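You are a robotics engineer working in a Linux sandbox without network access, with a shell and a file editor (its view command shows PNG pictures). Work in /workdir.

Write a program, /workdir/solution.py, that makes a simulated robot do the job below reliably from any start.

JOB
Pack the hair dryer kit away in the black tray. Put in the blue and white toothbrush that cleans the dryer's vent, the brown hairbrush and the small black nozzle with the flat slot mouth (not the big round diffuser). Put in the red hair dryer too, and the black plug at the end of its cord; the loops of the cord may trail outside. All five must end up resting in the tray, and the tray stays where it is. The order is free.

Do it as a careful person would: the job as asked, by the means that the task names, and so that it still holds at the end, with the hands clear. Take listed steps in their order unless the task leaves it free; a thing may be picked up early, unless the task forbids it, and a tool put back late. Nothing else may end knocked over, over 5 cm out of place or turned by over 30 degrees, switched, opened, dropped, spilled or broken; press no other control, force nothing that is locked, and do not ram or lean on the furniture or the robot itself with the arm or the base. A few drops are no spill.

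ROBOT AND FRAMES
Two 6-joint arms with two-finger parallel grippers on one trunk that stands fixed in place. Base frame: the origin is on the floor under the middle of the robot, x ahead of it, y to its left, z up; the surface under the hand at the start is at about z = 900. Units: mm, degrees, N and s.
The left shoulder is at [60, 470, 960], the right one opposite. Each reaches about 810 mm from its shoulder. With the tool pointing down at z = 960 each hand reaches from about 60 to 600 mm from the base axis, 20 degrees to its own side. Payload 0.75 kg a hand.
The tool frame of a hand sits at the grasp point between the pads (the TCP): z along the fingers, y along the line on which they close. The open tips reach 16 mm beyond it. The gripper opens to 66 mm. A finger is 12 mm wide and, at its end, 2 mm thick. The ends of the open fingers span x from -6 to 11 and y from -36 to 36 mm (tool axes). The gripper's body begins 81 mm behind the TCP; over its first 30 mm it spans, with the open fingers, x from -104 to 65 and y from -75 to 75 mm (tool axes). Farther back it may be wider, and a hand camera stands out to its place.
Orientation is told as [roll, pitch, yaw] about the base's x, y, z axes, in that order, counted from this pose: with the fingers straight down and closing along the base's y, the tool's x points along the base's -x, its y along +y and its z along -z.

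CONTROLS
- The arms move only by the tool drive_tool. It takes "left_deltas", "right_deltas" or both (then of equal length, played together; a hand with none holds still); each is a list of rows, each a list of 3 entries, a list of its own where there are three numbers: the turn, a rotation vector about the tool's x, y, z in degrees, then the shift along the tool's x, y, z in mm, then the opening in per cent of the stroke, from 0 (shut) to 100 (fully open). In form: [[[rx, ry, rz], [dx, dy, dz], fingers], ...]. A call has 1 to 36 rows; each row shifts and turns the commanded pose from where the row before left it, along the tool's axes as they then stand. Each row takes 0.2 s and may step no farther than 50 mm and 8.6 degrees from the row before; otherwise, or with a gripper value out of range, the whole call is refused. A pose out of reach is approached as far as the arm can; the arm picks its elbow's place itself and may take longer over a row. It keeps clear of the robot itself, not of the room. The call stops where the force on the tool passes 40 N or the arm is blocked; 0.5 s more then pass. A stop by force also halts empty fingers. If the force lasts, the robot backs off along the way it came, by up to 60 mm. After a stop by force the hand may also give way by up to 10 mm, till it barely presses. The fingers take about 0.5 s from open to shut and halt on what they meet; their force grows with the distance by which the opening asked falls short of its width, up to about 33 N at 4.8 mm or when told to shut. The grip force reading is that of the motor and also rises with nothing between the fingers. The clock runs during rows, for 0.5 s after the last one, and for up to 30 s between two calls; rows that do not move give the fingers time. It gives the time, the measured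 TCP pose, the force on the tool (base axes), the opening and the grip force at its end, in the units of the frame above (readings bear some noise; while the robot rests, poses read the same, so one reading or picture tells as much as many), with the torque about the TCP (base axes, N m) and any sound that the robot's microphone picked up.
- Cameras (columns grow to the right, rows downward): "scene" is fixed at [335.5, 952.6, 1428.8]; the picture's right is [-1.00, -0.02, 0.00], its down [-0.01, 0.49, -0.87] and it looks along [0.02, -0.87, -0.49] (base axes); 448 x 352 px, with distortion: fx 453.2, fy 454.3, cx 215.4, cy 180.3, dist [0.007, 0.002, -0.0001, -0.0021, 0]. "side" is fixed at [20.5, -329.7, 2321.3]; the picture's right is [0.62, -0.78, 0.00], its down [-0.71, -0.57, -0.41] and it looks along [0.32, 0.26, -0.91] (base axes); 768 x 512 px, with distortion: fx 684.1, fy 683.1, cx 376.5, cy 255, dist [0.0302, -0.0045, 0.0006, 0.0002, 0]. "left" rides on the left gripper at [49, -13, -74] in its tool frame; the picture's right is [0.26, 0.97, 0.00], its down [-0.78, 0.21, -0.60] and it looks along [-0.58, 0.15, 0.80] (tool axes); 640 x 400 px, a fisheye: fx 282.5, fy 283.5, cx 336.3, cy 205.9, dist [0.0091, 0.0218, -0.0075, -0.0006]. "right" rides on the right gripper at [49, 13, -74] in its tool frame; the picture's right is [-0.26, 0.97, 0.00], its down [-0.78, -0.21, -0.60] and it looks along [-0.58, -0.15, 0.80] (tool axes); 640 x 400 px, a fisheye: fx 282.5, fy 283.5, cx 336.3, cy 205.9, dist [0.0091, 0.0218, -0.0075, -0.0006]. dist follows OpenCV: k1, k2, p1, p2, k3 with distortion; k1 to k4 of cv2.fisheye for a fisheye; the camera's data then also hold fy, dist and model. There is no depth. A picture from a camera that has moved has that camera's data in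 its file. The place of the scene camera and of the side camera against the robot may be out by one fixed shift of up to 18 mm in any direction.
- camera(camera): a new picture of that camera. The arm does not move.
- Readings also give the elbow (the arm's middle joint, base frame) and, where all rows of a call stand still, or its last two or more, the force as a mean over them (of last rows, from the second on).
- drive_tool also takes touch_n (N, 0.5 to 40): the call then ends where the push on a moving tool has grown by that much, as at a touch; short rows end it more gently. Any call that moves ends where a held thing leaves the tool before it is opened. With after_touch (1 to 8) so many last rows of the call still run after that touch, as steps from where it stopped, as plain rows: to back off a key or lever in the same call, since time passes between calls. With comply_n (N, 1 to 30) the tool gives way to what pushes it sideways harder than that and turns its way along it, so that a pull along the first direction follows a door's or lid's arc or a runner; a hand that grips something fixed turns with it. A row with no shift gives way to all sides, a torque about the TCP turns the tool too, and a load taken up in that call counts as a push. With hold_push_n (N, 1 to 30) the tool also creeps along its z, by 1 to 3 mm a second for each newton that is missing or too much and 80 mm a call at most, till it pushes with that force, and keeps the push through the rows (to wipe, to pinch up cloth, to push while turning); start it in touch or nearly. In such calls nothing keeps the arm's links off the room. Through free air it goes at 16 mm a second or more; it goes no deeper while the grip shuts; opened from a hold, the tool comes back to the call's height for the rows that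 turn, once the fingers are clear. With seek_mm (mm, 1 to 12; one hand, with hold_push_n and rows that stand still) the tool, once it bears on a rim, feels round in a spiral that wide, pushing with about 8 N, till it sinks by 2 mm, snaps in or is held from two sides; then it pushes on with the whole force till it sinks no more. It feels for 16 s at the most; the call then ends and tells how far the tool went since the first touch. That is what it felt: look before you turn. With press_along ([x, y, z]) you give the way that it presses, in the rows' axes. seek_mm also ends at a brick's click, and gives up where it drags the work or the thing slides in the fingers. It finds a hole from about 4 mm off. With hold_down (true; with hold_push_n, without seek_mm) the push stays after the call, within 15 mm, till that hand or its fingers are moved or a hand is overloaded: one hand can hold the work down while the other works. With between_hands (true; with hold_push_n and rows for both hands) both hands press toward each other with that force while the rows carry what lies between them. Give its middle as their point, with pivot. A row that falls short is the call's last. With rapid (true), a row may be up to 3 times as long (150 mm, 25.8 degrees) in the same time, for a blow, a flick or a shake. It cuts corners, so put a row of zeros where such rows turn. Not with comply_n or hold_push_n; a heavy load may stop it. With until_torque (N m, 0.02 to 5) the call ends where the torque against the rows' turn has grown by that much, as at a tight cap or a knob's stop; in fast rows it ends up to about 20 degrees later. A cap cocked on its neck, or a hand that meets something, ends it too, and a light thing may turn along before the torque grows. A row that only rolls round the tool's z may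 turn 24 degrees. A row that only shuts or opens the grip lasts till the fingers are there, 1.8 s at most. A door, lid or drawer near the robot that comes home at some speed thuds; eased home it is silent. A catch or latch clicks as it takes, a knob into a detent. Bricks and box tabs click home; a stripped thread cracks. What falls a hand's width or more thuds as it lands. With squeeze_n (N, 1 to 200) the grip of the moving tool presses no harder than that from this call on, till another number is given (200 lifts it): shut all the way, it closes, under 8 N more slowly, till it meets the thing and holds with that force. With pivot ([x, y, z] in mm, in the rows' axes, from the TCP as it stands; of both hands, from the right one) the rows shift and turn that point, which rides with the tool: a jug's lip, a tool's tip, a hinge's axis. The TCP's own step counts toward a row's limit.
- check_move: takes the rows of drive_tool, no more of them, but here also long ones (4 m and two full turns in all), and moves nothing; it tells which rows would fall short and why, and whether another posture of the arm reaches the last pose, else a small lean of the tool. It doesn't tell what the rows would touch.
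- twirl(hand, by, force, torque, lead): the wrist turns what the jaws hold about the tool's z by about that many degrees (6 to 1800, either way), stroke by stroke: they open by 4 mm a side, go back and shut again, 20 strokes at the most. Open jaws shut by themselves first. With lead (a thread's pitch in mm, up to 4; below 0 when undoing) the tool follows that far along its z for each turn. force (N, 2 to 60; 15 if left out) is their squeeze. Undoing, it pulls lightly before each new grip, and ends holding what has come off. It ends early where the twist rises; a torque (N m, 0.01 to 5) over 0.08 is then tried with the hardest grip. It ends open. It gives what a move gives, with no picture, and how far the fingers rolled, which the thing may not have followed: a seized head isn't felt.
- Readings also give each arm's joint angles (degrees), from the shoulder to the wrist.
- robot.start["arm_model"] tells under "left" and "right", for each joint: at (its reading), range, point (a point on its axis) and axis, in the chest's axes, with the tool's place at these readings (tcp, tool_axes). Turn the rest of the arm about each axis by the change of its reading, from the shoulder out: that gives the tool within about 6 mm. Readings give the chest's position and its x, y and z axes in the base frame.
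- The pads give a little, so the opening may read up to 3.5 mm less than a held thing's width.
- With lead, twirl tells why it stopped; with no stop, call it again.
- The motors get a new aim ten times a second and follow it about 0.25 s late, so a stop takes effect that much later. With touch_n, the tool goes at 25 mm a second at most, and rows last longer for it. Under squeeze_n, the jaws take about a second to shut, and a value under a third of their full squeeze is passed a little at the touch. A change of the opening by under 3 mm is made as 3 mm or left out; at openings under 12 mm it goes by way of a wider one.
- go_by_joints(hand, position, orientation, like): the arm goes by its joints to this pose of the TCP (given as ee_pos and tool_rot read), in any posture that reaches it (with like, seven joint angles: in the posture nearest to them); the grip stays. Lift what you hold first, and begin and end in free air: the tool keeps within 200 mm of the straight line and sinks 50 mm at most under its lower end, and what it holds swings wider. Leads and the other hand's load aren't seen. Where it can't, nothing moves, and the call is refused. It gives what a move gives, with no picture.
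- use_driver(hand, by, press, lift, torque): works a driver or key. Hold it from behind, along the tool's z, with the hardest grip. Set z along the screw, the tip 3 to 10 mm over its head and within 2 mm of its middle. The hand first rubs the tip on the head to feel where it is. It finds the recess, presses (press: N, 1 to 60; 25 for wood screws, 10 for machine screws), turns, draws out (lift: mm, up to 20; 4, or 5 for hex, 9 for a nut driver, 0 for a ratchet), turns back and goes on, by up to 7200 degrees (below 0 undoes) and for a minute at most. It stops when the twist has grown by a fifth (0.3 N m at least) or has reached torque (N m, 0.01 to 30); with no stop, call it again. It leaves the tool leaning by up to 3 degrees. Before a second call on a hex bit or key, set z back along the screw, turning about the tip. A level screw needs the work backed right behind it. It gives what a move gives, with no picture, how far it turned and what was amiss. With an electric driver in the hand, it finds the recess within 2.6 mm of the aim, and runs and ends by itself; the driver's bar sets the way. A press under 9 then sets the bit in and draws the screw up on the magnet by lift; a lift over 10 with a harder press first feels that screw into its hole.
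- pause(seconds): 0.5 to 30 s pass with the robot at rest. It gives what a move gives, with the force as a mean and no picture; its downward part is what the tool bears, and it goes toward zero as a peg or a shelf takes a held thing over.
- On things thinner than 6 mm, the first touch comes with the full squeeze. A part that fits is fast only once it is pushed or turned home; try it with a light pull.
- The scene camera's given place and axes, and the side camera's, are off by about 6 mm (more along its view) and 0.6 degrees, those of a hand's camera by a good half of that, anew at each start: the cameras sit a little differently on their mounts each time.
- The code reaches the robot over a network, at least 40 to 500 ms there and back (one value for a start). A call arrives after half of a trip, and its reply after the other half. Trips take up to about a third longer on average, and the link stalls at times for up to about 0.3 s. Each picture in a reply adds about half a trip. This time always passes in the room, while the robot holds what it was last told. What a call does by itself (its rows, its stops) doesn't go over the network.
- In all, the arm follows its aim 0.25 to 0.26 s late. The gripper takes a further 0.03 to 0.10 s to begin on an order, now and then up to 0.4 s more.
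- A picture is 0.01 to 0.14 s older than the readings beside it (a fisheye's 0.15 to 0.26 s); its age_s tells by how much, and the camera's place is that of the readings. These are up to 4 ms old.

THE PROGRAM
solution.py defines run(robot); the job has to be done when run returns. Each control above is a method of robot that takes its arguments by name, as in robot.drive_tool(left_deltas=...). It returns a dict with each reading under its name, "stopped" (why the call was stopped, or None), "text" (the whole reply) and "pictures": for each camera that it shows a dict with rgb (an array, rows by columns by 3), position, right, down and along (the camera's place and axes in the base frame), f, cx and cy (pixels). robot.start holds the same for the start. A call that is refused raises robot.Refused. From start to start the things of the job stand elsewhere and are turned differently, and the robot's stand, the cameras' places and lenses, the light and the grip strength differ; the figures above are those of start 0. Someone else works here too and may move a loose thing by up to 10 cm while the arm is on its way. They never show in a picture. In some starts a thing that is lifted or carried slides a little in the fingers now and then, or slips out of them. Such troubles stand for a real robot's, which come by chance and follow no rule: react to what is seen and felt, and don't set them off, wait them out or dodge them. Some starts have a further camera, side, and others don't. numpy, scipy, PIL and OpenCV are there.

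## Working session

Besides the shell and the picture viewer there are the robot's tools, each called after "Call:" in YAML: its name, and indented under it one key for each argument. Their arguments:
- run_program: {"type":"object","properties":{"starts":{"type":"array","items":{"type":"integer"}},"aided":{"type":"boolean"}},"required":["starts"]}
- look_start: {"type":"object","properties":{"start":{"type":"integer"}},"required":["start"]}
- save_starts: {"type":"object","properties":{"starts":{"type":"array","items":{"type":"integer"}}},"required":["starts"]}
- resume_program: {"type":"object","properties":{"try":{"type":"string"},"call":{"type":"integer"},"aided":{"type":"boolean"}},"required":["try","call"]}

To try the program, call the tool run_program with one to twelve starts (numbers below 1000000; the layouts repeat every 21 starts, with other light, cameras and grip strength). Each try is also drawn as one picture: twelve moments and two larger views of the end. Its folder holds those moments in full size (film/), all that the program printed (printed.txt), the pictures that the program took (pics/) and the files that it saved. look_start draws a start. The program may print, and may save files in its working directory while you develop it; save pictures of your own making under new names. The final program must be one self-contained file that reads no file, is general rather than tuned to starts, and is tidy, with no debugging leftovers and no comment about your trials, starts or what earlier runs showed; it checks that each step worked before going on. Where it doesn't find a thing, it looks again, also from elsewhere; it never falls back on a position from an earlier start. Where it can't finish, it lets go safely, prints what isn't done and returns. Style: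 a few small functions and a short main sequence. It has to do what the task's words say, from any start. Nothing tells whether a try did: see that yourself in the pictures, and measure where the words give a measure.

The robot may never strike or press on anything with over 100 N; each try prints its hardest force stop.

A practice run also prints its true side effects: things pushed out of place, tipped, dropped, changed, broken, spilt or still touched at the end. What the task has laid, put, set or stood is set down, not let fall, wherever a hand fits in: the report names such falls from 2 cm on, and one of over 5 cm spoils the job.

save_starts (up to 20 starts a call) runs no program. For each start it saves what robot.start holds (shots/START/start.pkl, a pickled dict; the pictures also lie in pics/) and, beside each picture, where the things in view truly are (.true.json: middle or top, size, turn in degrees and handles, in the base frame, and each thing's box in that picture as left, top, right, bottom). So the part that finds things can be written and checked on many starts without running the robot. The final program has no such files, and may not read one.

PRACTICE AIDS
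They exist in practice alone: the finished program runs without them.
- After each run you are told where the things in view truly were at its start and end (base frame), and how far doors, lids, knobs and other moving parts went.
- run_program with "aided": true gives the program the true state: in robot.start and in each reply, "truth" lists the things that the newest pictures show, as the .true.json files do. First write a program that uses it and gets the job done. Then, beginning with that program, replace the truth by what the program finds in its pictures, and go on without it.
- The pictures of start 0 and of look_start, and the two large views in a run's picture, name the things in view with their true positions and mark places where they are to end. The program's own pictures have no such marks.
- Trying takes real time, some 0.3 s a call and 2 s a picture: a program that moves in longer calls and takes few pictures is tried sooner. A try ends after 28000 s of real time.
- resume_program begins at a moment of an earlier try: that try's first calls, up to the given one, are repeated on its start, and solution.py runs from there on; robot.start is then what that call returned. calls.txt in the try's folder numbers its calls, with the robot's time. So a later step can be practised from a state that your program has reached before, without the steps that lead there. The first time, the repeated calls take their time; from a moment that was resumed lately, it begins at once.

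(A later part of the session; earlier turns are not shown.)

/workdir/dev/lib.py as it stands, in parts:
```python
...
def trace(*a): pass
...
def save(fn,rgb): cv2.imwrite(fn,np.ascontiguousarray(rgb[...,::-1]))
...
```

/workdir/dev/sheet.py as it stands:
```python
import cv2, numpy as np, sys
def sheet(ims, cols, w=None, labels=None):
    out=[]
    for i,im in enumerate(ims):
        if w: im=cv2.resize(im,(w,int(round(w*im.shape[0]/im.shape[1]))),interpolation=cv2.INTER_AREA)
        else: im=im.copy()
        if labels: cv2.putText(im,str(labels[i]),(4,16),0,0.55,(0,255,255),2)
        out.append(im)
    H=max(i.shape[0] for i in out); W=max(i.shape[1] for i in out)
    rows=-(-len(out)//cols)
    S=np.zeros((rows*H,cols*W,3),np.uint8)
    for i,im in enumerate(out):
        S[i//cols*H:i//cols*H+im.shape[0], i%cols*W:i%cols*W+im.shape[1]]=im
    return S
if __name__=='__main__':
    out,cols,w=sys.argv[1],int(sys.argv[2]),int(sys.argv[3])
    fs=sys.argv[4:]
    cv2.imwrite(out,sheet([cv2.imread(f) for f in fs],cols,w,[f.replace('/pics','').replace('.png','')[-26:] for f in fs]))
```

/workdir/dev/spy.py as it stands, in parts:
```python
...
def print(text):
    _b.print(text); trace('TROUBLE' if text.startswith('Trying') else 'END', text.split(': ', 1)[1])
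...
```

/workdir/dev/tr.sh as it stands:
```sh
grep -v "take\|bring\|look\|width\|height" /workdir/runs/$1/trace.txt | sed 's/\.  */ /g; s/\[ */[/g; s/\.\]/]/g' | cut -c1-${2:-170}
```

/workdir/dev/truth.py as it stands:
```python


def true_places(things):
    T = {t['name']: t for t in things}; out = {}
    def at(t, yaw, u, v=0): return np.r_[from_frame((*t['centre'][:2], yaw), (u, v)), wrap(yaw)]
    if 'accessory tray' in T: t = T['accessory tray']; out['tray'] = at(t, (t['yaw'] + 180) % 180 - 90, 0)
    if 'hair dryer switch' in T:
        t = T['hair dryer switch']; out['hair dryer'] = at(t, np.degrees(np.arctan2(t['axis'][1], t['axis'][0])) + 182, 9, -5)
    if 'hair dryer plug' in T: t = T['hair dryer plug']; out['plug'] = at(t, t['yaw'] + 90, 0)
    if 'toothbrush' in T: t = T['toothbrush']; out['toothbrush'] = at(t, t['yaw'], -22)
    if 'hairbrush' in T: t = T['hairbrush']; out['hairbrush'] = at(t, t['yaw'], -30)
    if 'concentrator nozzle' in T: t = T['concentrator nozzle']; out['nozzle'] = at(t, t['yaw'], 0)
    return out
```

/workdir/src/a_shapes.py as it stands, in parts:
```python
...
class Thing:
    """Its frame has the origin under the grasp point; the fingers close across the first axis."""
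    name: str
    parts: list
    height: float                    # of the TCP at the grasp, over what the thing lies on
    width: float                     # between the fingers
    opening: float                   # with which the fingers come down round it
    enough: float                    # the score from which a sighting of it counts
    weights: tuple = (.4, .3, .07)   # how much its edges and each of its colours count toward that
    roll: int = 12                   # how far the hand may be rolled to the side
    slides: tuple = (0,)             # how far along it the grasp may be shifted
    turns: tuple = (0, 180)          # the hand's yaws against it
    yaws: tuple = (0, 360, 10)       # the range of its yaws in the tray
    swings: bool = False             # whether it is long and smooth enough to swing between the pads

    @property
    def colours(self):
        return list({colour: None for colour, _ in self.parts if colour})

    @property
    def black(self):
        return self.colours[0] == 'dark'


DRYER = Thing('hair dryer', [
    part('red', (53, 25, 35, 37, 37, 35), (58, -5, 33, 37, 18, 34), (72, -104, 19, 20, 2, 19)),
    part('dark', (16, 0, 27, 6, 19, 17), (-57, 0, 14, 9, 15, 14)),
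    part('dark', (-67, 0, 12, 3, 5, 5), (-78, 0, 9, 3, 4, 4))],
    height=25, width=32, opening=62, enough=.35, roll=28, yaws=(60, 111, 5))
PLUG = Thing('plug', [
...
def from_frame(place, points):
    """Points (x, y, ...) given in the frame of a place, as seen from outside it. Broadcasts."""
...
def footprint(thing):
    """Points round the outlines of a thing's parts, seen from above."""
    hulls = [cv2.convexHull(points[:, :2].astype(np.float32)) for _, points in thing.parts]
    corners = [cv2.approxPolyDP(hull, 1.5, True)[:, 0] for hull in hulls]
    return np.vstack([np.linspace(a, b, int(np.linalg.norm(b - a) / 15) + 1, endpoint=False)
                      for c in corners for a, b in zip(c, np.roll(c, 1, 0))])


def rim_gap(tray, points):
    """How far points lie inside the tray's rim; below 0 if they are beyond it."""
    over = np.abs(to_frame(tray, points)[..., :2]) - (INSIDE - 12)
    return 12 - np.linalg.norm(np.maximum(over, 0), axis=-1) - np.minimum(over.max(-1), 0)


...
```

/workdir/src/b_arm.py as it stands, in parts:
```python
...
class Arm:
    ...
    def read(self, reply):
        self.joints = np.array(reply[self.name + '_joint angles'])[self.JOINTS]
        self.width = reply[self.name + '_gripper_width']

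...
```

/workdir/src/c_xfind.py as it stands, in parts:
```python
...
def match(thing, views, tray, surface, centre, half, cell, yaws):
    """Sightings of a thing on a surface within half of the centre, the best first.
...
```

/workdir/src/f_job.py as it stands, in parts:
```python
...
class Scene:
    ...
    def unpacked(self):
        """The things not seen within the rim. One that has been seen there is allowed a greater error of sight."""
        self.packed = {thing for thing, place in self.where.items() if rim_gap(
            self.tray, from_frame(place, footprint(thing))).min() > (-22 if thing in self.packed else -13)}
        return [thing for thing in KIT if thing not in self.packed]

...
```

View /workdir/runs/024_start214/film.png

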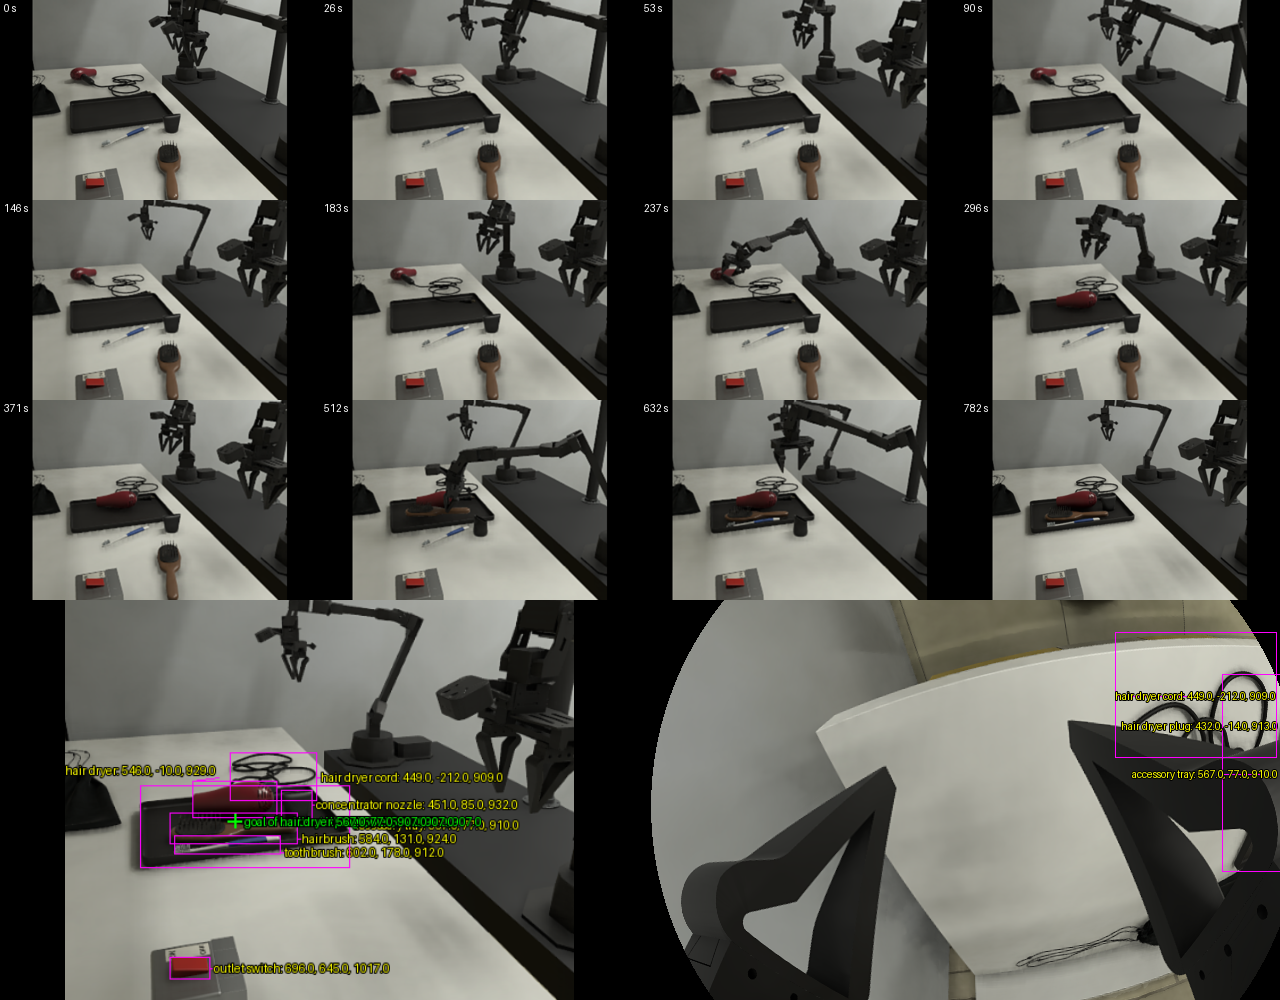

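```bash
cd /workdir/dev; export OMP_NUM_THREADS=1; cat > z2.py <<'E'
from lib import *
# last picture taken with the hand turned by about -75 degrees (second pose of the round)
ims=[];lab=[]
for d in sorted(glob.glob('/workdir/runs/'+sys.argv[1])):
    fs=sorted(glob.glob(d+'/pics/*.json'),key=lambda f:int(f.split('/')[-1].split('_')[0]))
    fs=[f for f in fs if not f.endswith('true.json')]
    k=int(sys.argv[2]) if len(sys.argv)>2 else 4
    f=fs[-1-k]
    im=cv2.imread(f[:-5]+'.png')[...,::-1]; ims.append(np.uint8(255*(im/255.)**.6)); lab.append(d[-12:])
save('/workdir/v/a.png',sheet(ims,3,520,lab))
E
python z2.py '024*' 4
```

```text
(no output)
```

View /workdir/v/a.png

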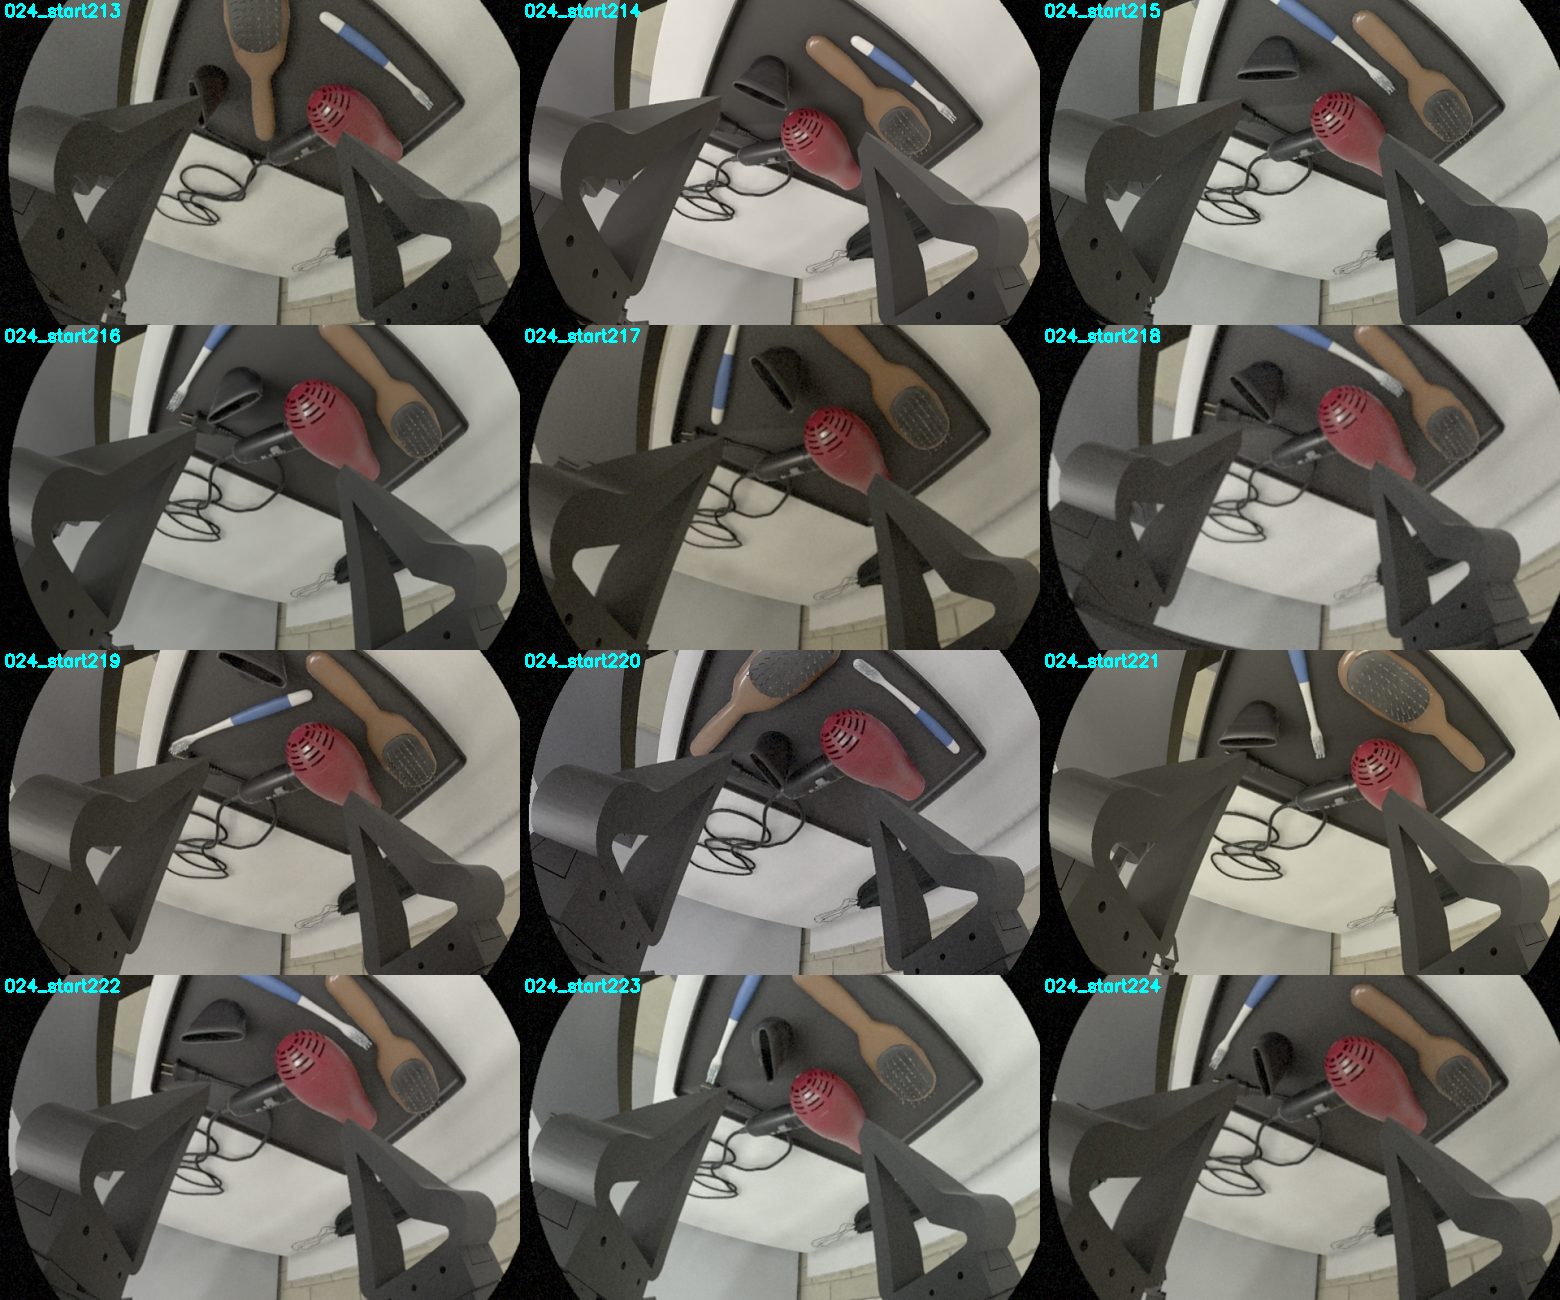

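```bash
cd /workdir/dev; export OMP_NUM_THREADS=1; for r in 022_start194 022_start199 022_start202 020_start183 020_start180 020_start172 020_start176; do echo == $r; bash tr.sh $r | grep -i "dryer\|survey\|TROUBLE" | cut -c1-130 | head -12; done
cat > z3.py <<'E'
from lib import *
ims=[];lab=[]
for d in sys.argv[1:]:
    fs=sorted([f for f in glob.glob(f'/workdir/runs/{d}/pics/*.png')],key=lambda f:int(f.split('/')[-1].split('_')[0]))
    for f in fs[-5],fs[-1]:
        im=cv2.imread(f)[...,::-1]; ims.append(np.uint8(255*(im/255.)**.55)); lab.append(d[-12:])
save('/workdir/v/a.png',sheet(ims,2,760,lab))
E
python z3.py 024_start214 024_start223
```

```text
== 022_start194
survey [527.4  80 -0 ] 2674 TRUE [520 80 0] [1.2  0.6 -0.3 -3.4 -1.4 -2.8  0.2 -0.4 -0.1] [50.8 -18.3 -77 ] [0.5 -0.2  0.7 -1.8 -1
   note hair dryer [684 -362 -60] TRUE [670 -361 -59] | 0.72 [684 -362 -60] 0.41 [710 -496 126] 0.38 [693 -376 -66]
PLAN hair dryer right 26.1 grasp [0 31.8  0 40 20 ] goal [507.3   9.7  60 ] [-20 -70 60]
   note hair dryer [682 -366 -64] TRUE [670 -361 -59] | 0.64 [682 -366 -64] 0.63 [682 -366 -64] 0.36 [662 -422 6]
   note hair dryer [682 -366 -60] TRUE [670 -361 -59] | 0.50 [682 -366 -60] 0.50 [682 -366 -60] 0.18 [658 -318 112]
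   note hair dryer [506 11 54] TRUE [501 8 58] | 0.57 [506 11 54] 0.56 [507 12 54] 0.36 [613 79 -130]
TROUBLE the hairbrush is not where it was
survey [527 80.1  -0.1] 2487 TRUE [520 80 0] [1.1  0.6 -0.3 -3.4 -1.3 -2.8  0.2 -0.4 -0.1] [50.6 -18.3 -77.1] [0.5 -0.2  0.7 -1.8 
   note hair dryer [507 5 58] TRUE [501 8 58] | 0.35 [507 5 58] 0.35 [507 5 58] 0.19 [590 105 -112]
   note hair dryer [509 4 60] TRUE [501 8 58] | 0.38 [479 18 42] 0.37 [509 4 60] 0.28 [589 96 -104]
   note hair dryer [507 6 58] TRUE [501 8 58] | 0.52 [507 6 58] 0.52 [507 6 58] 0.28 [585 101 -116]
== 022_start199
survey [523.5  84.1   0.5] 2618 TRUE [520 80 0] [-1.3 -0.1  0.6  1.7  0.1 -1.8 -0.3 -0.2 -0.1] [48.5 -11.8 -77.5] [1.1  0 0.2 -2 -
   note hair dryer [683 -356 -60] TRUE [670 -361 -59] | 0.73 [683 -356 -60] 0.40 [708 -490 126] 0.36 [698 -372 -70]
PLAN hair dryer right 26.6 grasp [0 33.5  0 40 24 ] goal [493.8  13.8  60.4] [-30 -70 60.4]
   note hair dryer [686 -362 -62] TRUE [670 -361 -59] | 0.68 [686 -362 -62] 0.68 [686 -362 -62] 0.37 [667 -418 6]
   note hair dryer [684 -360 -60] TRUE [670 -361 -59] | 0.51 [684 -360 -60] 0.51 [684 -360 -60] 0.19 [666 -324 114]
   note hair dryer [493 15 58] TRUE [491 8 61] | 0.57 [493 15 58] 0.56 [493 16 57] 0.34 [595 87 -128]
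   note hair dryer [495 9 62] TRUE [491 8 61] | 0.44 [495 9 62] 0.43 [495 9 62] 0.25 [581 93 -128]
   note hair dryer [496 9 62] TRUE [491 8 61] | 0.56 [496 9 62] 0.56 [496 9 62] 0.31 [574 101 -122]
   note hair dryer [496 8 62] TRUE [491 8 61] | 0.56 [496 8 62] 0.56 [495 9 62] 0.29 [590 97 -120]
== 022_start202
survey [523.5  83.2   0.1] 2633 TRUE [520 80 0] [-0.2 -0.1  0.5 -0.7 -1 -1.6 -0.2  0.1 -0 ] [51.2  -8.6 -80.2] [-0.5  0.2 -0.3  1.
   note hair dryer [682 -360 -62] TRUE [670 -361 -59] | 0.73 [682 -360 -62] 0.48 [692 -372 -64] 0.43 [709 -470 100]
PLAN hair dryer right 25.5 grasp [0 33.5  0 40 24 ] goal [493.5  13.1  60.1] [-30 -70 60.1]
   note hair dryer [684 -366 -62] TRUE [670 -361 -59] | 0.65 [684 -366 -62] 0.65 [684 -366 -62] 0.37 [666 -420 6]
   note hair dryer [684 -364 -60] TRUE [670 -361 -59] | 0.53 [684 -364 -60] 0.53 [683 -362 -58] 0.30 [698 -444 10]
   note hair dryer [492 14 54] TRUE [490 7 58] | 0.54 [492 14 54] 0.53 [491 13 54] 0.34 [597 83 -126]
   note hair dryer [493 7 58] TRUE [490 7 58] | 0.46 [493 7 58] 0.45 [493 6 58] 0.28 [580 93 -124]
   note hair dryer [493 5 58] TRUE [490 7 58] | 0.40 [493 5 58] 0.40 [492 5 58] 0.22 [581 92 -124]
   note hair dryer [494 6 58] TRUE [490 7 58] | 0.40 [494 6 58] 0.40 [494 6 58] 0.24 [581 94 -126]
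== 020_start183
survey [527.9 133.7   0.4] 2566 TRUE [520 130 0] [-0.8  0.2 -0 0.4 -0.7  0.2  0.1 -0.2 -0.2] [42.3 -13.9 -70.1] [0.5  0.6 -0.3 -0.
   note hair dryer [688 -306 -62] TRUE [670 -311 -59] | 0.63 [688 -306 -62] 0.42 [714 -439 128] 0.41 [696 -316 -64]
PLAN hair dryer right 45.7 grasp [0 35 0 40 28] goal [479 53.8  60.5] [-50 -80 60.5]
   note hair dryer [688 -309 -62] TRUE [670 -311 -59] | 0.73 [688 -310 -62] 0.73 [688 -309 -62] 0.34 [668 -368 10]
   note hair dryer [686 -307 -62] TRUE [670 -311 -59] | 0.57 [686 -307 -62] 0.56 [686 -305 -58] 0.16 [660 -264 122]
   probe hair dryer tilt 100 z 957.0 lift 33.6 rest 923.4
   probe hair dryer tilt 100 z 955.0 lift 34.7 rest 920.3
   note hair dryer [478 64 55] TRUE [472 55 59] | 0.53 [478 64 55] 0.52 [479 63 56] 0.37 [580 137 -120]
   note hair dryer [481 54 60] TRUE [472 55 59] | 0.60 [481 54 60] 0.56 [479 56 57] 0.25 [551 155 -112]
   note hair dryer [481 54 60] TRUE [472 55 59] | 0.59 [481 54 60] 0.59 [481 54 60] 0.30 [569 136 -130]
   note hair dryer [480 55 60] TRUE [472 55 59] | 0.50 [480 55 60] 0.50 [480 55 60] 0.34 [566 145 -120]
== 020_start180
survey [528.7 131.8  -0 ] 2687 TRUE [520 130 0] [0.6  0.2  0.3 -2.8 -2.2  1.2 -0.1 -0.3 -0 ] [48.3 -12.8 -79.4] [-0.5  0.1  0 1.3 
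   note hair dryer [685 -310 -62] TRUE [670 -311 -59] | 0.57 [685 -310 -62] 0.41 [710 -442 126] 0.39 [696 -320 -66]
PLAN hair dryer right 42.2 grasp [0 35 0 40 28] goal [478.4  52.1  60.1] [-50 -80 60.1]
   note hair dryer [688 -318 -62] TRUE [670 -311 -59] | 0.67 [688 -318 -62] 0.67 [688 -318 -62] 0.23 [655 -258 118]
   note hair dryer [684 -314 -62] TRUE [670 -311 -59] | 0.56 [684 -314 -62] 0.56 [684 -313 -62] 0.17 [656 -259 114]
   probe hair dryer tilt 98 z 958.0 lift 34.1 rest 923.9
   probe hair dryer tilt 98 z 961.0 lift 36.7 rest 924.3
   note hair dryer [477 61 52] TRUE [470 54 57] | 0.53 [477 61 52] 0.53 [476 61 52] 0.33 [580 131 -120]
   note hair dryer [478 53 56] TRUE [470 54 57] | 0.57 [478 53 56] 0.57 [476 54 54] 0.22 [559 147 -116]
   note hair dryer [479 48 56] TRUE [472 50 56] | 0.46 [480 48 56] 0.46 [479 48 56] 0.37 [569 121 -120]
PLAN hair dryer left 42.8 grasp [0 29.5   0 5 -20 ] goal [460.2  76.5  60.6] [-70 -50 60.6]
   note hair dryer [475 52 50] TRUE [472 50 56] | 0.48 [475 52 50] 0.48 [475 53 50] 0.20 [567 139 -142]
== 020_start172
survey [565.8  78.5   0.7] 2299 TRUE [567 79 1] [-0.8 -0.3  0.9  1.9  0.1 -3.2 -0.5  0.1  0.2] [50.4  -8.4 -74.7] [-0.6  0.4 -0.5 
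   note hair dryer [676 -364 -62] TRUE [670 -361 -59] | 0.75 [676 -364 -62] 0.50 [684 -376 -64] 0.42 [698 -496 126]
PLAN hair dryer right 37.0 grasp [0 33.5  0 40 24 ] goal [517 -2.3  60.6] [-50 -80 60.6]
   note hair dryer [676 -369 -62] TRUE [670 -361 -59] | 0.67 [676 -369 -62] 0.67 [676 -368 -62] 0.33 [654 -422 6]
   note hair dryer [674 -366 -62] TRUE [670 -361 -59] | 0.52 [673 -365 -62] 0.52 [674 -366 -62] 0.17 [646 -310 114]
   probe hair dryer tilt 100 z 955.0 lift 33.0 rest 922.0
   probe hair dryer tilt 104 z 955.0 lift 36.1 rest 918.9
   note hair dryer [514 6 52] TRUE [516 1 56] | 0.53 [514 6 52] 0.53 [513 5 52] 0.37 [621 68 -130]
TROUBLE the hairbrush is not where it was
   note hair dryer [514 -2 56] TRUE [516 1 56] | 0.46 [514 -2 56] 0.46 [515 -2 56] 0.28 [611 88 -116]
PLAN hair dryer right 43.5 grasp [0 28 0 40 -12] goal [527.2  26.8  61.1] [-40 -50 61.1]
   note hair dryer [516 8 50] TRUE [516 1 56] | 0.56 [516 8 50] 0.54 [517 6 50] 0.26 [588 -53 88]
== 020_start176
survey [519.5 138.1   1.2] 2449 TRUE [520 130 0] [-1.5 -0.1  0.6  1.1  2.1 -1 -0.3 -0.1  0.1] [47.4 -13 -75.6] [0.4 -0.1  0 1.7 -3
   note hair dryer [684 -298 -60] TRUE [670 -311 -59] | 0.54 [684 -298 -60] 0.42 [717 -425 124] 0.38 [679 -308 -52]
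PLAN hair dryer right 36.4 grasp [0 35 0 40 28] goal [463.3  50.9  61.6] [-60 -80 61.6]
   note hair dryer [692 -310 -60] TRUE [670 -311 -59] | 0.70 [692 -310 -60] 0.62 [690 -306 -60] 0.41 [680 -366 6]
   note hair dryer [690 -306 -60] TRUE [670 -311 -59] | 0.61 [690 -306 -60] 0.60 [689 -306 -60] 0.15 [658 -252 118]
   probe hair dryer tilt 98 z 957.0 lift 33.0 rest 924.0
   probe hair dryer tilt 97 z 962.0 lift 37.1 rest 924.9
   note hair dryer [471 47 62] TRUE [464 42 59] | 0.44 [471 47 62] 0.44 [470 47 62] 0.35 [567 132 -120]
PLAN hair dryer left 30.3 grasp [0 27.2   0 -5 -16 ] goal [472 81.4  61.7] [-50 -50 61.7]
   note hair dryer [462 49 56] TRUE [464 42 59] | 0.45 [462 49 56] 0.44 [468 48 62] 0.29 [559 132 -132]
   note hair dryer [470 49 64] TRUE [464 42 59] | 0.40 [470 49 64] 0.40 [465 50 62] 0.18 [457 16 -118]
   probe hair dryer tilt 98 z 959.0 lift 27.5 rest 931.5
```

View /workdir/v/a.png

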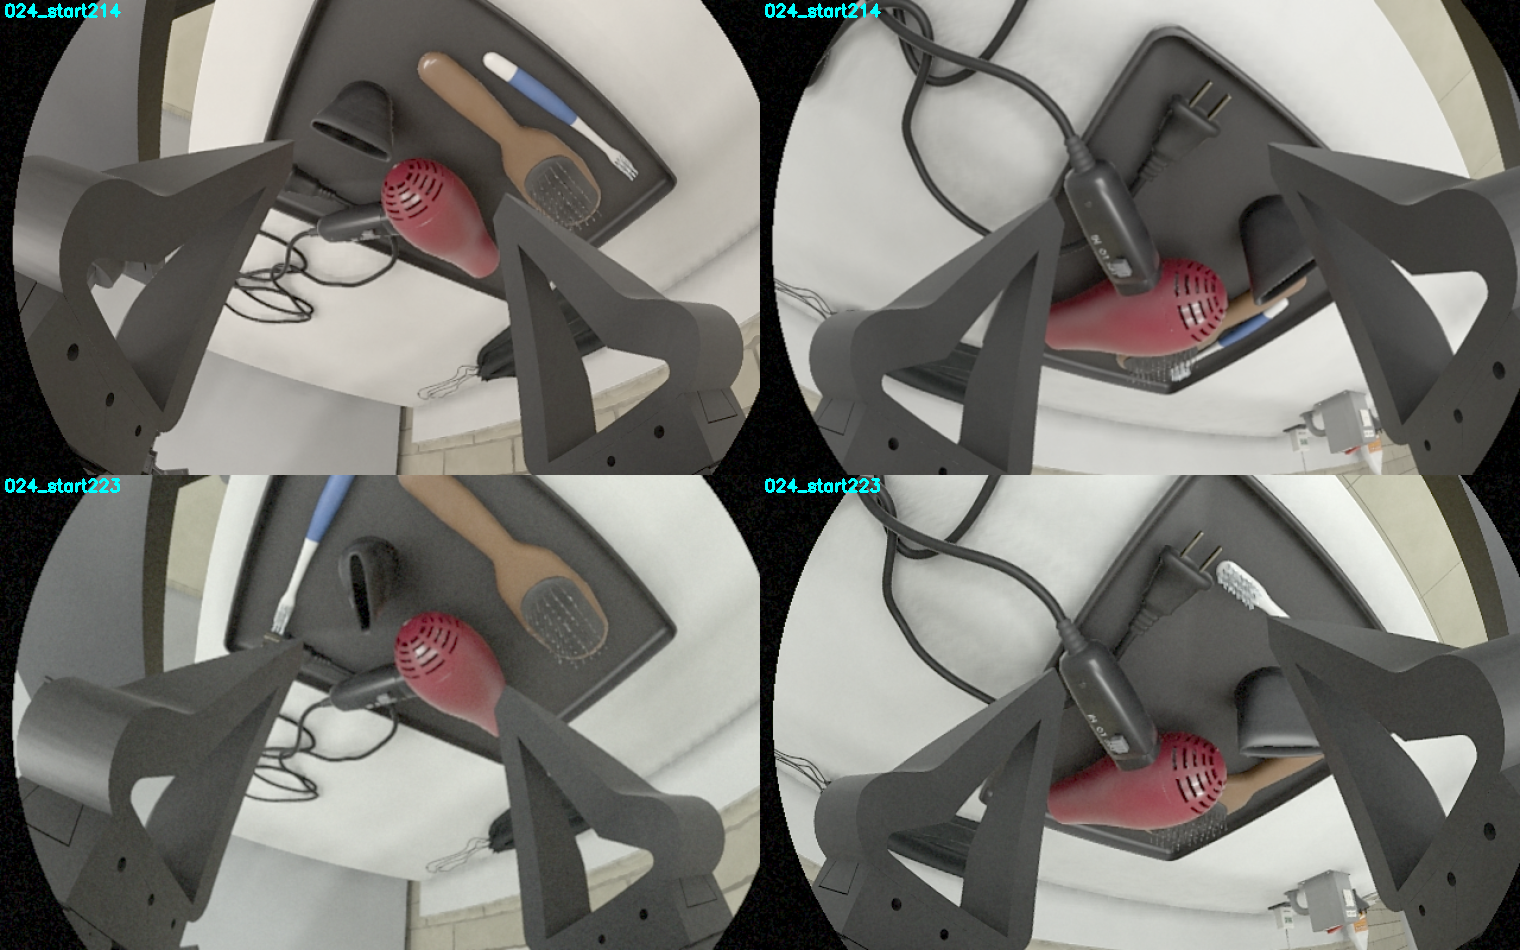

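```bash
cd /workdir/dev; export OMP_NUM_THREADS=1; cat > z4.py <<'E'
from lib import *
import re
num=lambda s:np.array([float(x) for x in re.findall(r'-?\d+\.?\d*',s)])
for d in sorted(glob.glob('/workdir/runs/01[56]*')+glob.glob('/workdir/runs/02[0-3]*')):
    out=[];tray=tt=None;on=False;skip=0
    for l in open(d+'/trace.txt'):
        m=re.match(r'\s*(survey|tray) \[(.*?)\].*?TRUE \[(.*?)\]',l)
        if m: tray,tt=num(m[2]),num(m[3]); skip=0
        if l.startswith('PLAN'): skip=1
        m=re.match(r'PLAN hair dryer (\w+).*goal \[(.*?)\]',l)
        if m: out.append('|%s %d:'%(m[1][0],rim_gap(tray,from_frame(num(m[2]),footprint(DRYER))).min())); on=True
        m=re.match(r'\s*note hair dryer \[(.*?)\] TRUE \[(.*?)\]',l)
        if m and on and not skip: out.append('%d(%d)'%(rim_gap(tray,from_frame(num(m[1]),footprint(DRYER))).min(),rim_gap(tt,from_frame(num(m[2]),footprint(DRYER))).min()))
    print(d[-12:],tt,*out)
E
python z4.py
```

```text
015_start126 [470. 130.   0.] |r -33: -30(-36) |l 21: 16(21) 15(21) 16(21) 16(21)
015_start127 [470.  79.   0.] |r 14: 21(12) 9(12) 5(12) 5(12)
015_start131 [520.  80.   0.] |r -15: -8(-16) -17(-16) |l 14: 13(14) 10(14) 11(14)
015_start132 [520. 130.   0.]
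015_start133 [470.  30.   0.] |r 18: 17(9) 4(9) 6(9) 3(9) 6(9)
015_start139 [520.  80.   0.] |r -15: -12(-19) |l 14: 9(12) 6(12) 6(12) 6(12)
015_start140 [470.  30.   0.] |r 16: 12(15) 13(15) 12(15) 12(15)
015_start141 [520. 127.   0.] |r -25: -18(-24) |l 14: 11(16) 11(16) 11(16) 11(16)
015_start142 [470.  30.   0.] |r 25: 27(24) 20(24) 19(24) 19(24) 19(24)
015_start143 [520.  80.   0.] |r -25: -20(-24) |l 25: 11(14) 11(15) 11(15) 11(15) 11(15) 11(15) 11(15) 11(15)
015_start144 [470. 130.   0.] |r -15: -7(-15) -21(-15) |l 4: 0(1) -2(1) 0(2)
015_start145 [472.  33.   0.]
016_start149 [467.  28.   0.] |r 16: 12(15) 13(15) 12(15) 12(12) 11(12)
016_start150 [470.  30.   0.] |r 14: 11(6) 2(6) 1(6) 2(6) 2(6)
016_start151 [567.  79.   1.] |r -45: -36(-41) |r 8: 11(5) 0(5) 0(5) 0(5)
016_start153 [522. 130.   0.] |r -25: -15(-24) |l 21: 16(21) 18(22) 19(22) 17(22) 16(20)
016_start155 [520. 131.   0.] |r -25: -22(-21) |l 11: 8(11) 7(10) 7(11) 7(11)
016_start156 [520.  80.   0.] |r -15: -11(-18) |l 21: 16(20) 16(20) 16(20) 17(20)
016_start157 [520.  80.   0.] |r -15: -7(-14) -18(-14) |l 1: 1(7) 1(7) 1(7) 0(7)
016_start158 [447. 136.   1.] |r 14: 22(14) 9(14) 9(14) 10(14)
016_start159 [505.  46.  14.] |r -25: -15(-24) |l 21: 18(23) -25(45) 38(45) 39(45) 43(46) 41(45)
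016_start164 [519.  77.   1.] |r -15: -9(-16) -19(-16) |l 4: 6(7) 2(7) 2(7)
016_start166 [470.  30.   0.] |r 15: 11(13) 11(13) 12(13) 11(13)
016_start167 [568.  13. -46.] |r 14: 12(6) 9(14) 10(13) 8(13) 8(13) -39(37) 21(-5) |l -48:
020_start159 [520. 130.   0.] |r -25: -14(-21) |l 14: 7(13) 4(13) 7(12) 6(12)
020_start168 [469. 125.   1.] |r 14: 13(3) -1(2) -1(3) 0(3)
020_start169 [469.  77.   0.] |r 21: 24(16) 10(16) 11(16) 13(16)
020_start171 [470.  30.   0.] |r 14: 1(3) 0(3) 0(3) 0(3)
020_start172 [564.  72.  -3.] |r -25: -7(-16) -19(-16) |r 4: 23(12) 4(10) 5(10)
020_start174 [520. 130.   0.] |r -25: -17(-25) |l 14: 9(15) 9(15) 7(15) 9(15)
020_start176 [520. 124.   1.] |r -25: -29(-24) |l 4: 3(3) 0(3) -1(3) -1(3)
020_start178 [520.  80.   0.] |r -15: -9(-17) -20(-17) -20(-16) -17(-16)
020_start179 [447. 137.   1.] |r -28: -27(-26) |l 14: 8(13) 6(13) 9(13) 9(13) 9(14)
020_start180 [521. 125.   1.] |r -25: -9(-17) -20(-17) -20(-15) |l 4: -3(-2) -7(-2)
020_start183 [520. 130.   0.] |r -25: -10(-19) -24(-19) -24(-19) -23(-19)
020_start188 [447.  72. -13.] |r 14: 25(16) 35(16) 6(16) 11(16) 4(10) 4(10)
021_start169 [470.  80.   0.] |r 14: 18(9) 4(9) 4(9) 4(9)
021_start174 [520. 130.   0.] |r -25: -16(-24) |l 21: 17(21) 18(22) 18(23) 19(23)
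021_start188 [448. 129.  -1.] |r -33: -31(-34) |l 14: 9(12) 8(12) 8(12) 8(12)
022_start191 [473.  32.  -1.] |r 16: 11(14) 12(14) 12(14) 13(14)
022_start194 [520.  80.   0.] |r -15: -9(-15) -18(-15) -21(-15) -17(-15)
022_start196 [471.  30.   0.] |r 16: 11(8) 5(8) 5(8) 5(8) 4(9) 3(9)
022_start198 [520.  80.   0.] |r -25: -22(-26) |l 25: 20(24) 19(24) 19(24) 20(24)
022_start199 [520.  80.   0.] |r -15: -12(-17) -21(-17) -21(-17) -21(-17)
022_start202 [520.  80.   0.] |r -15: -9(-16) -20(-16) -21(-16) -20(-16)
022_start203 [470.  30.   0.] |r 16: 21(20) 14(19) 13(19) 13(19)
022_start205 [470.  30.   0.] |r 16: 13(14) 9(14) 8(14) 9(14)
022_start206 [520.  80.   0.] |r -25: -14(-18) |l 25: 22(26) 22(26) 20(25) 21(25)
022_start207 [469. 131.   0.] |r -33: -32(-32) |l 21: 15(18) 14(18) 15(18) 14(18) 14(18)
022_start208 [473.  33.   0.] |r 16: 13(14) 10(14) 10(14) 11(14)
022_start210 [470. 130.   0.] |r -33: -29(-33) |l 14: 9(15) 8(15) 9(15) 8(15)
023_start211 [470.  80.   0.] |r 14: 13(6) 3(6) 2(6) 0(6)
023_start212 [471.  28.   0.] |r 16: 10(13) 11(12) 11(12) -2(0)
```

```bash
cd /workdir; cp -r src dev/src_v9; python - <<'E'
import re
p='src/a_shapes.py'; s=open(p).read()
old="""    swings: bool = False             # whether it is long and smooth enough to swing between the pads
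"""
new=old+"""    leeway: float = 13               # how far beyond the foot of the rim it may seem to reach when it is packed
"""
assert old in s; s=s.replace(old,new)
old="roll=28, yaws=(60, 111, 5))"
assert old in s; s=s.replace(old,"roll=28, yaws=(60, 111, 5), leeway=4)")
open(p,'w').write(s)
p='src/f_job.py'; s=open(p).read()
old="""self.tray, from_frame(place, footprint(thing))).min() > (-22 if thing in self.packed else -13)}"""
new="""self.tray, from_frame(place, footprint(thing))).min() > -thing.leeway - 9 * (thing in self.packed)}"""
assert old in s; s=s.replace(old,new)
open(p,'w').write(s)
E
bash dev/build.sh; awk 'length>120' src/*.py
```

```text
1194 solution.py
```

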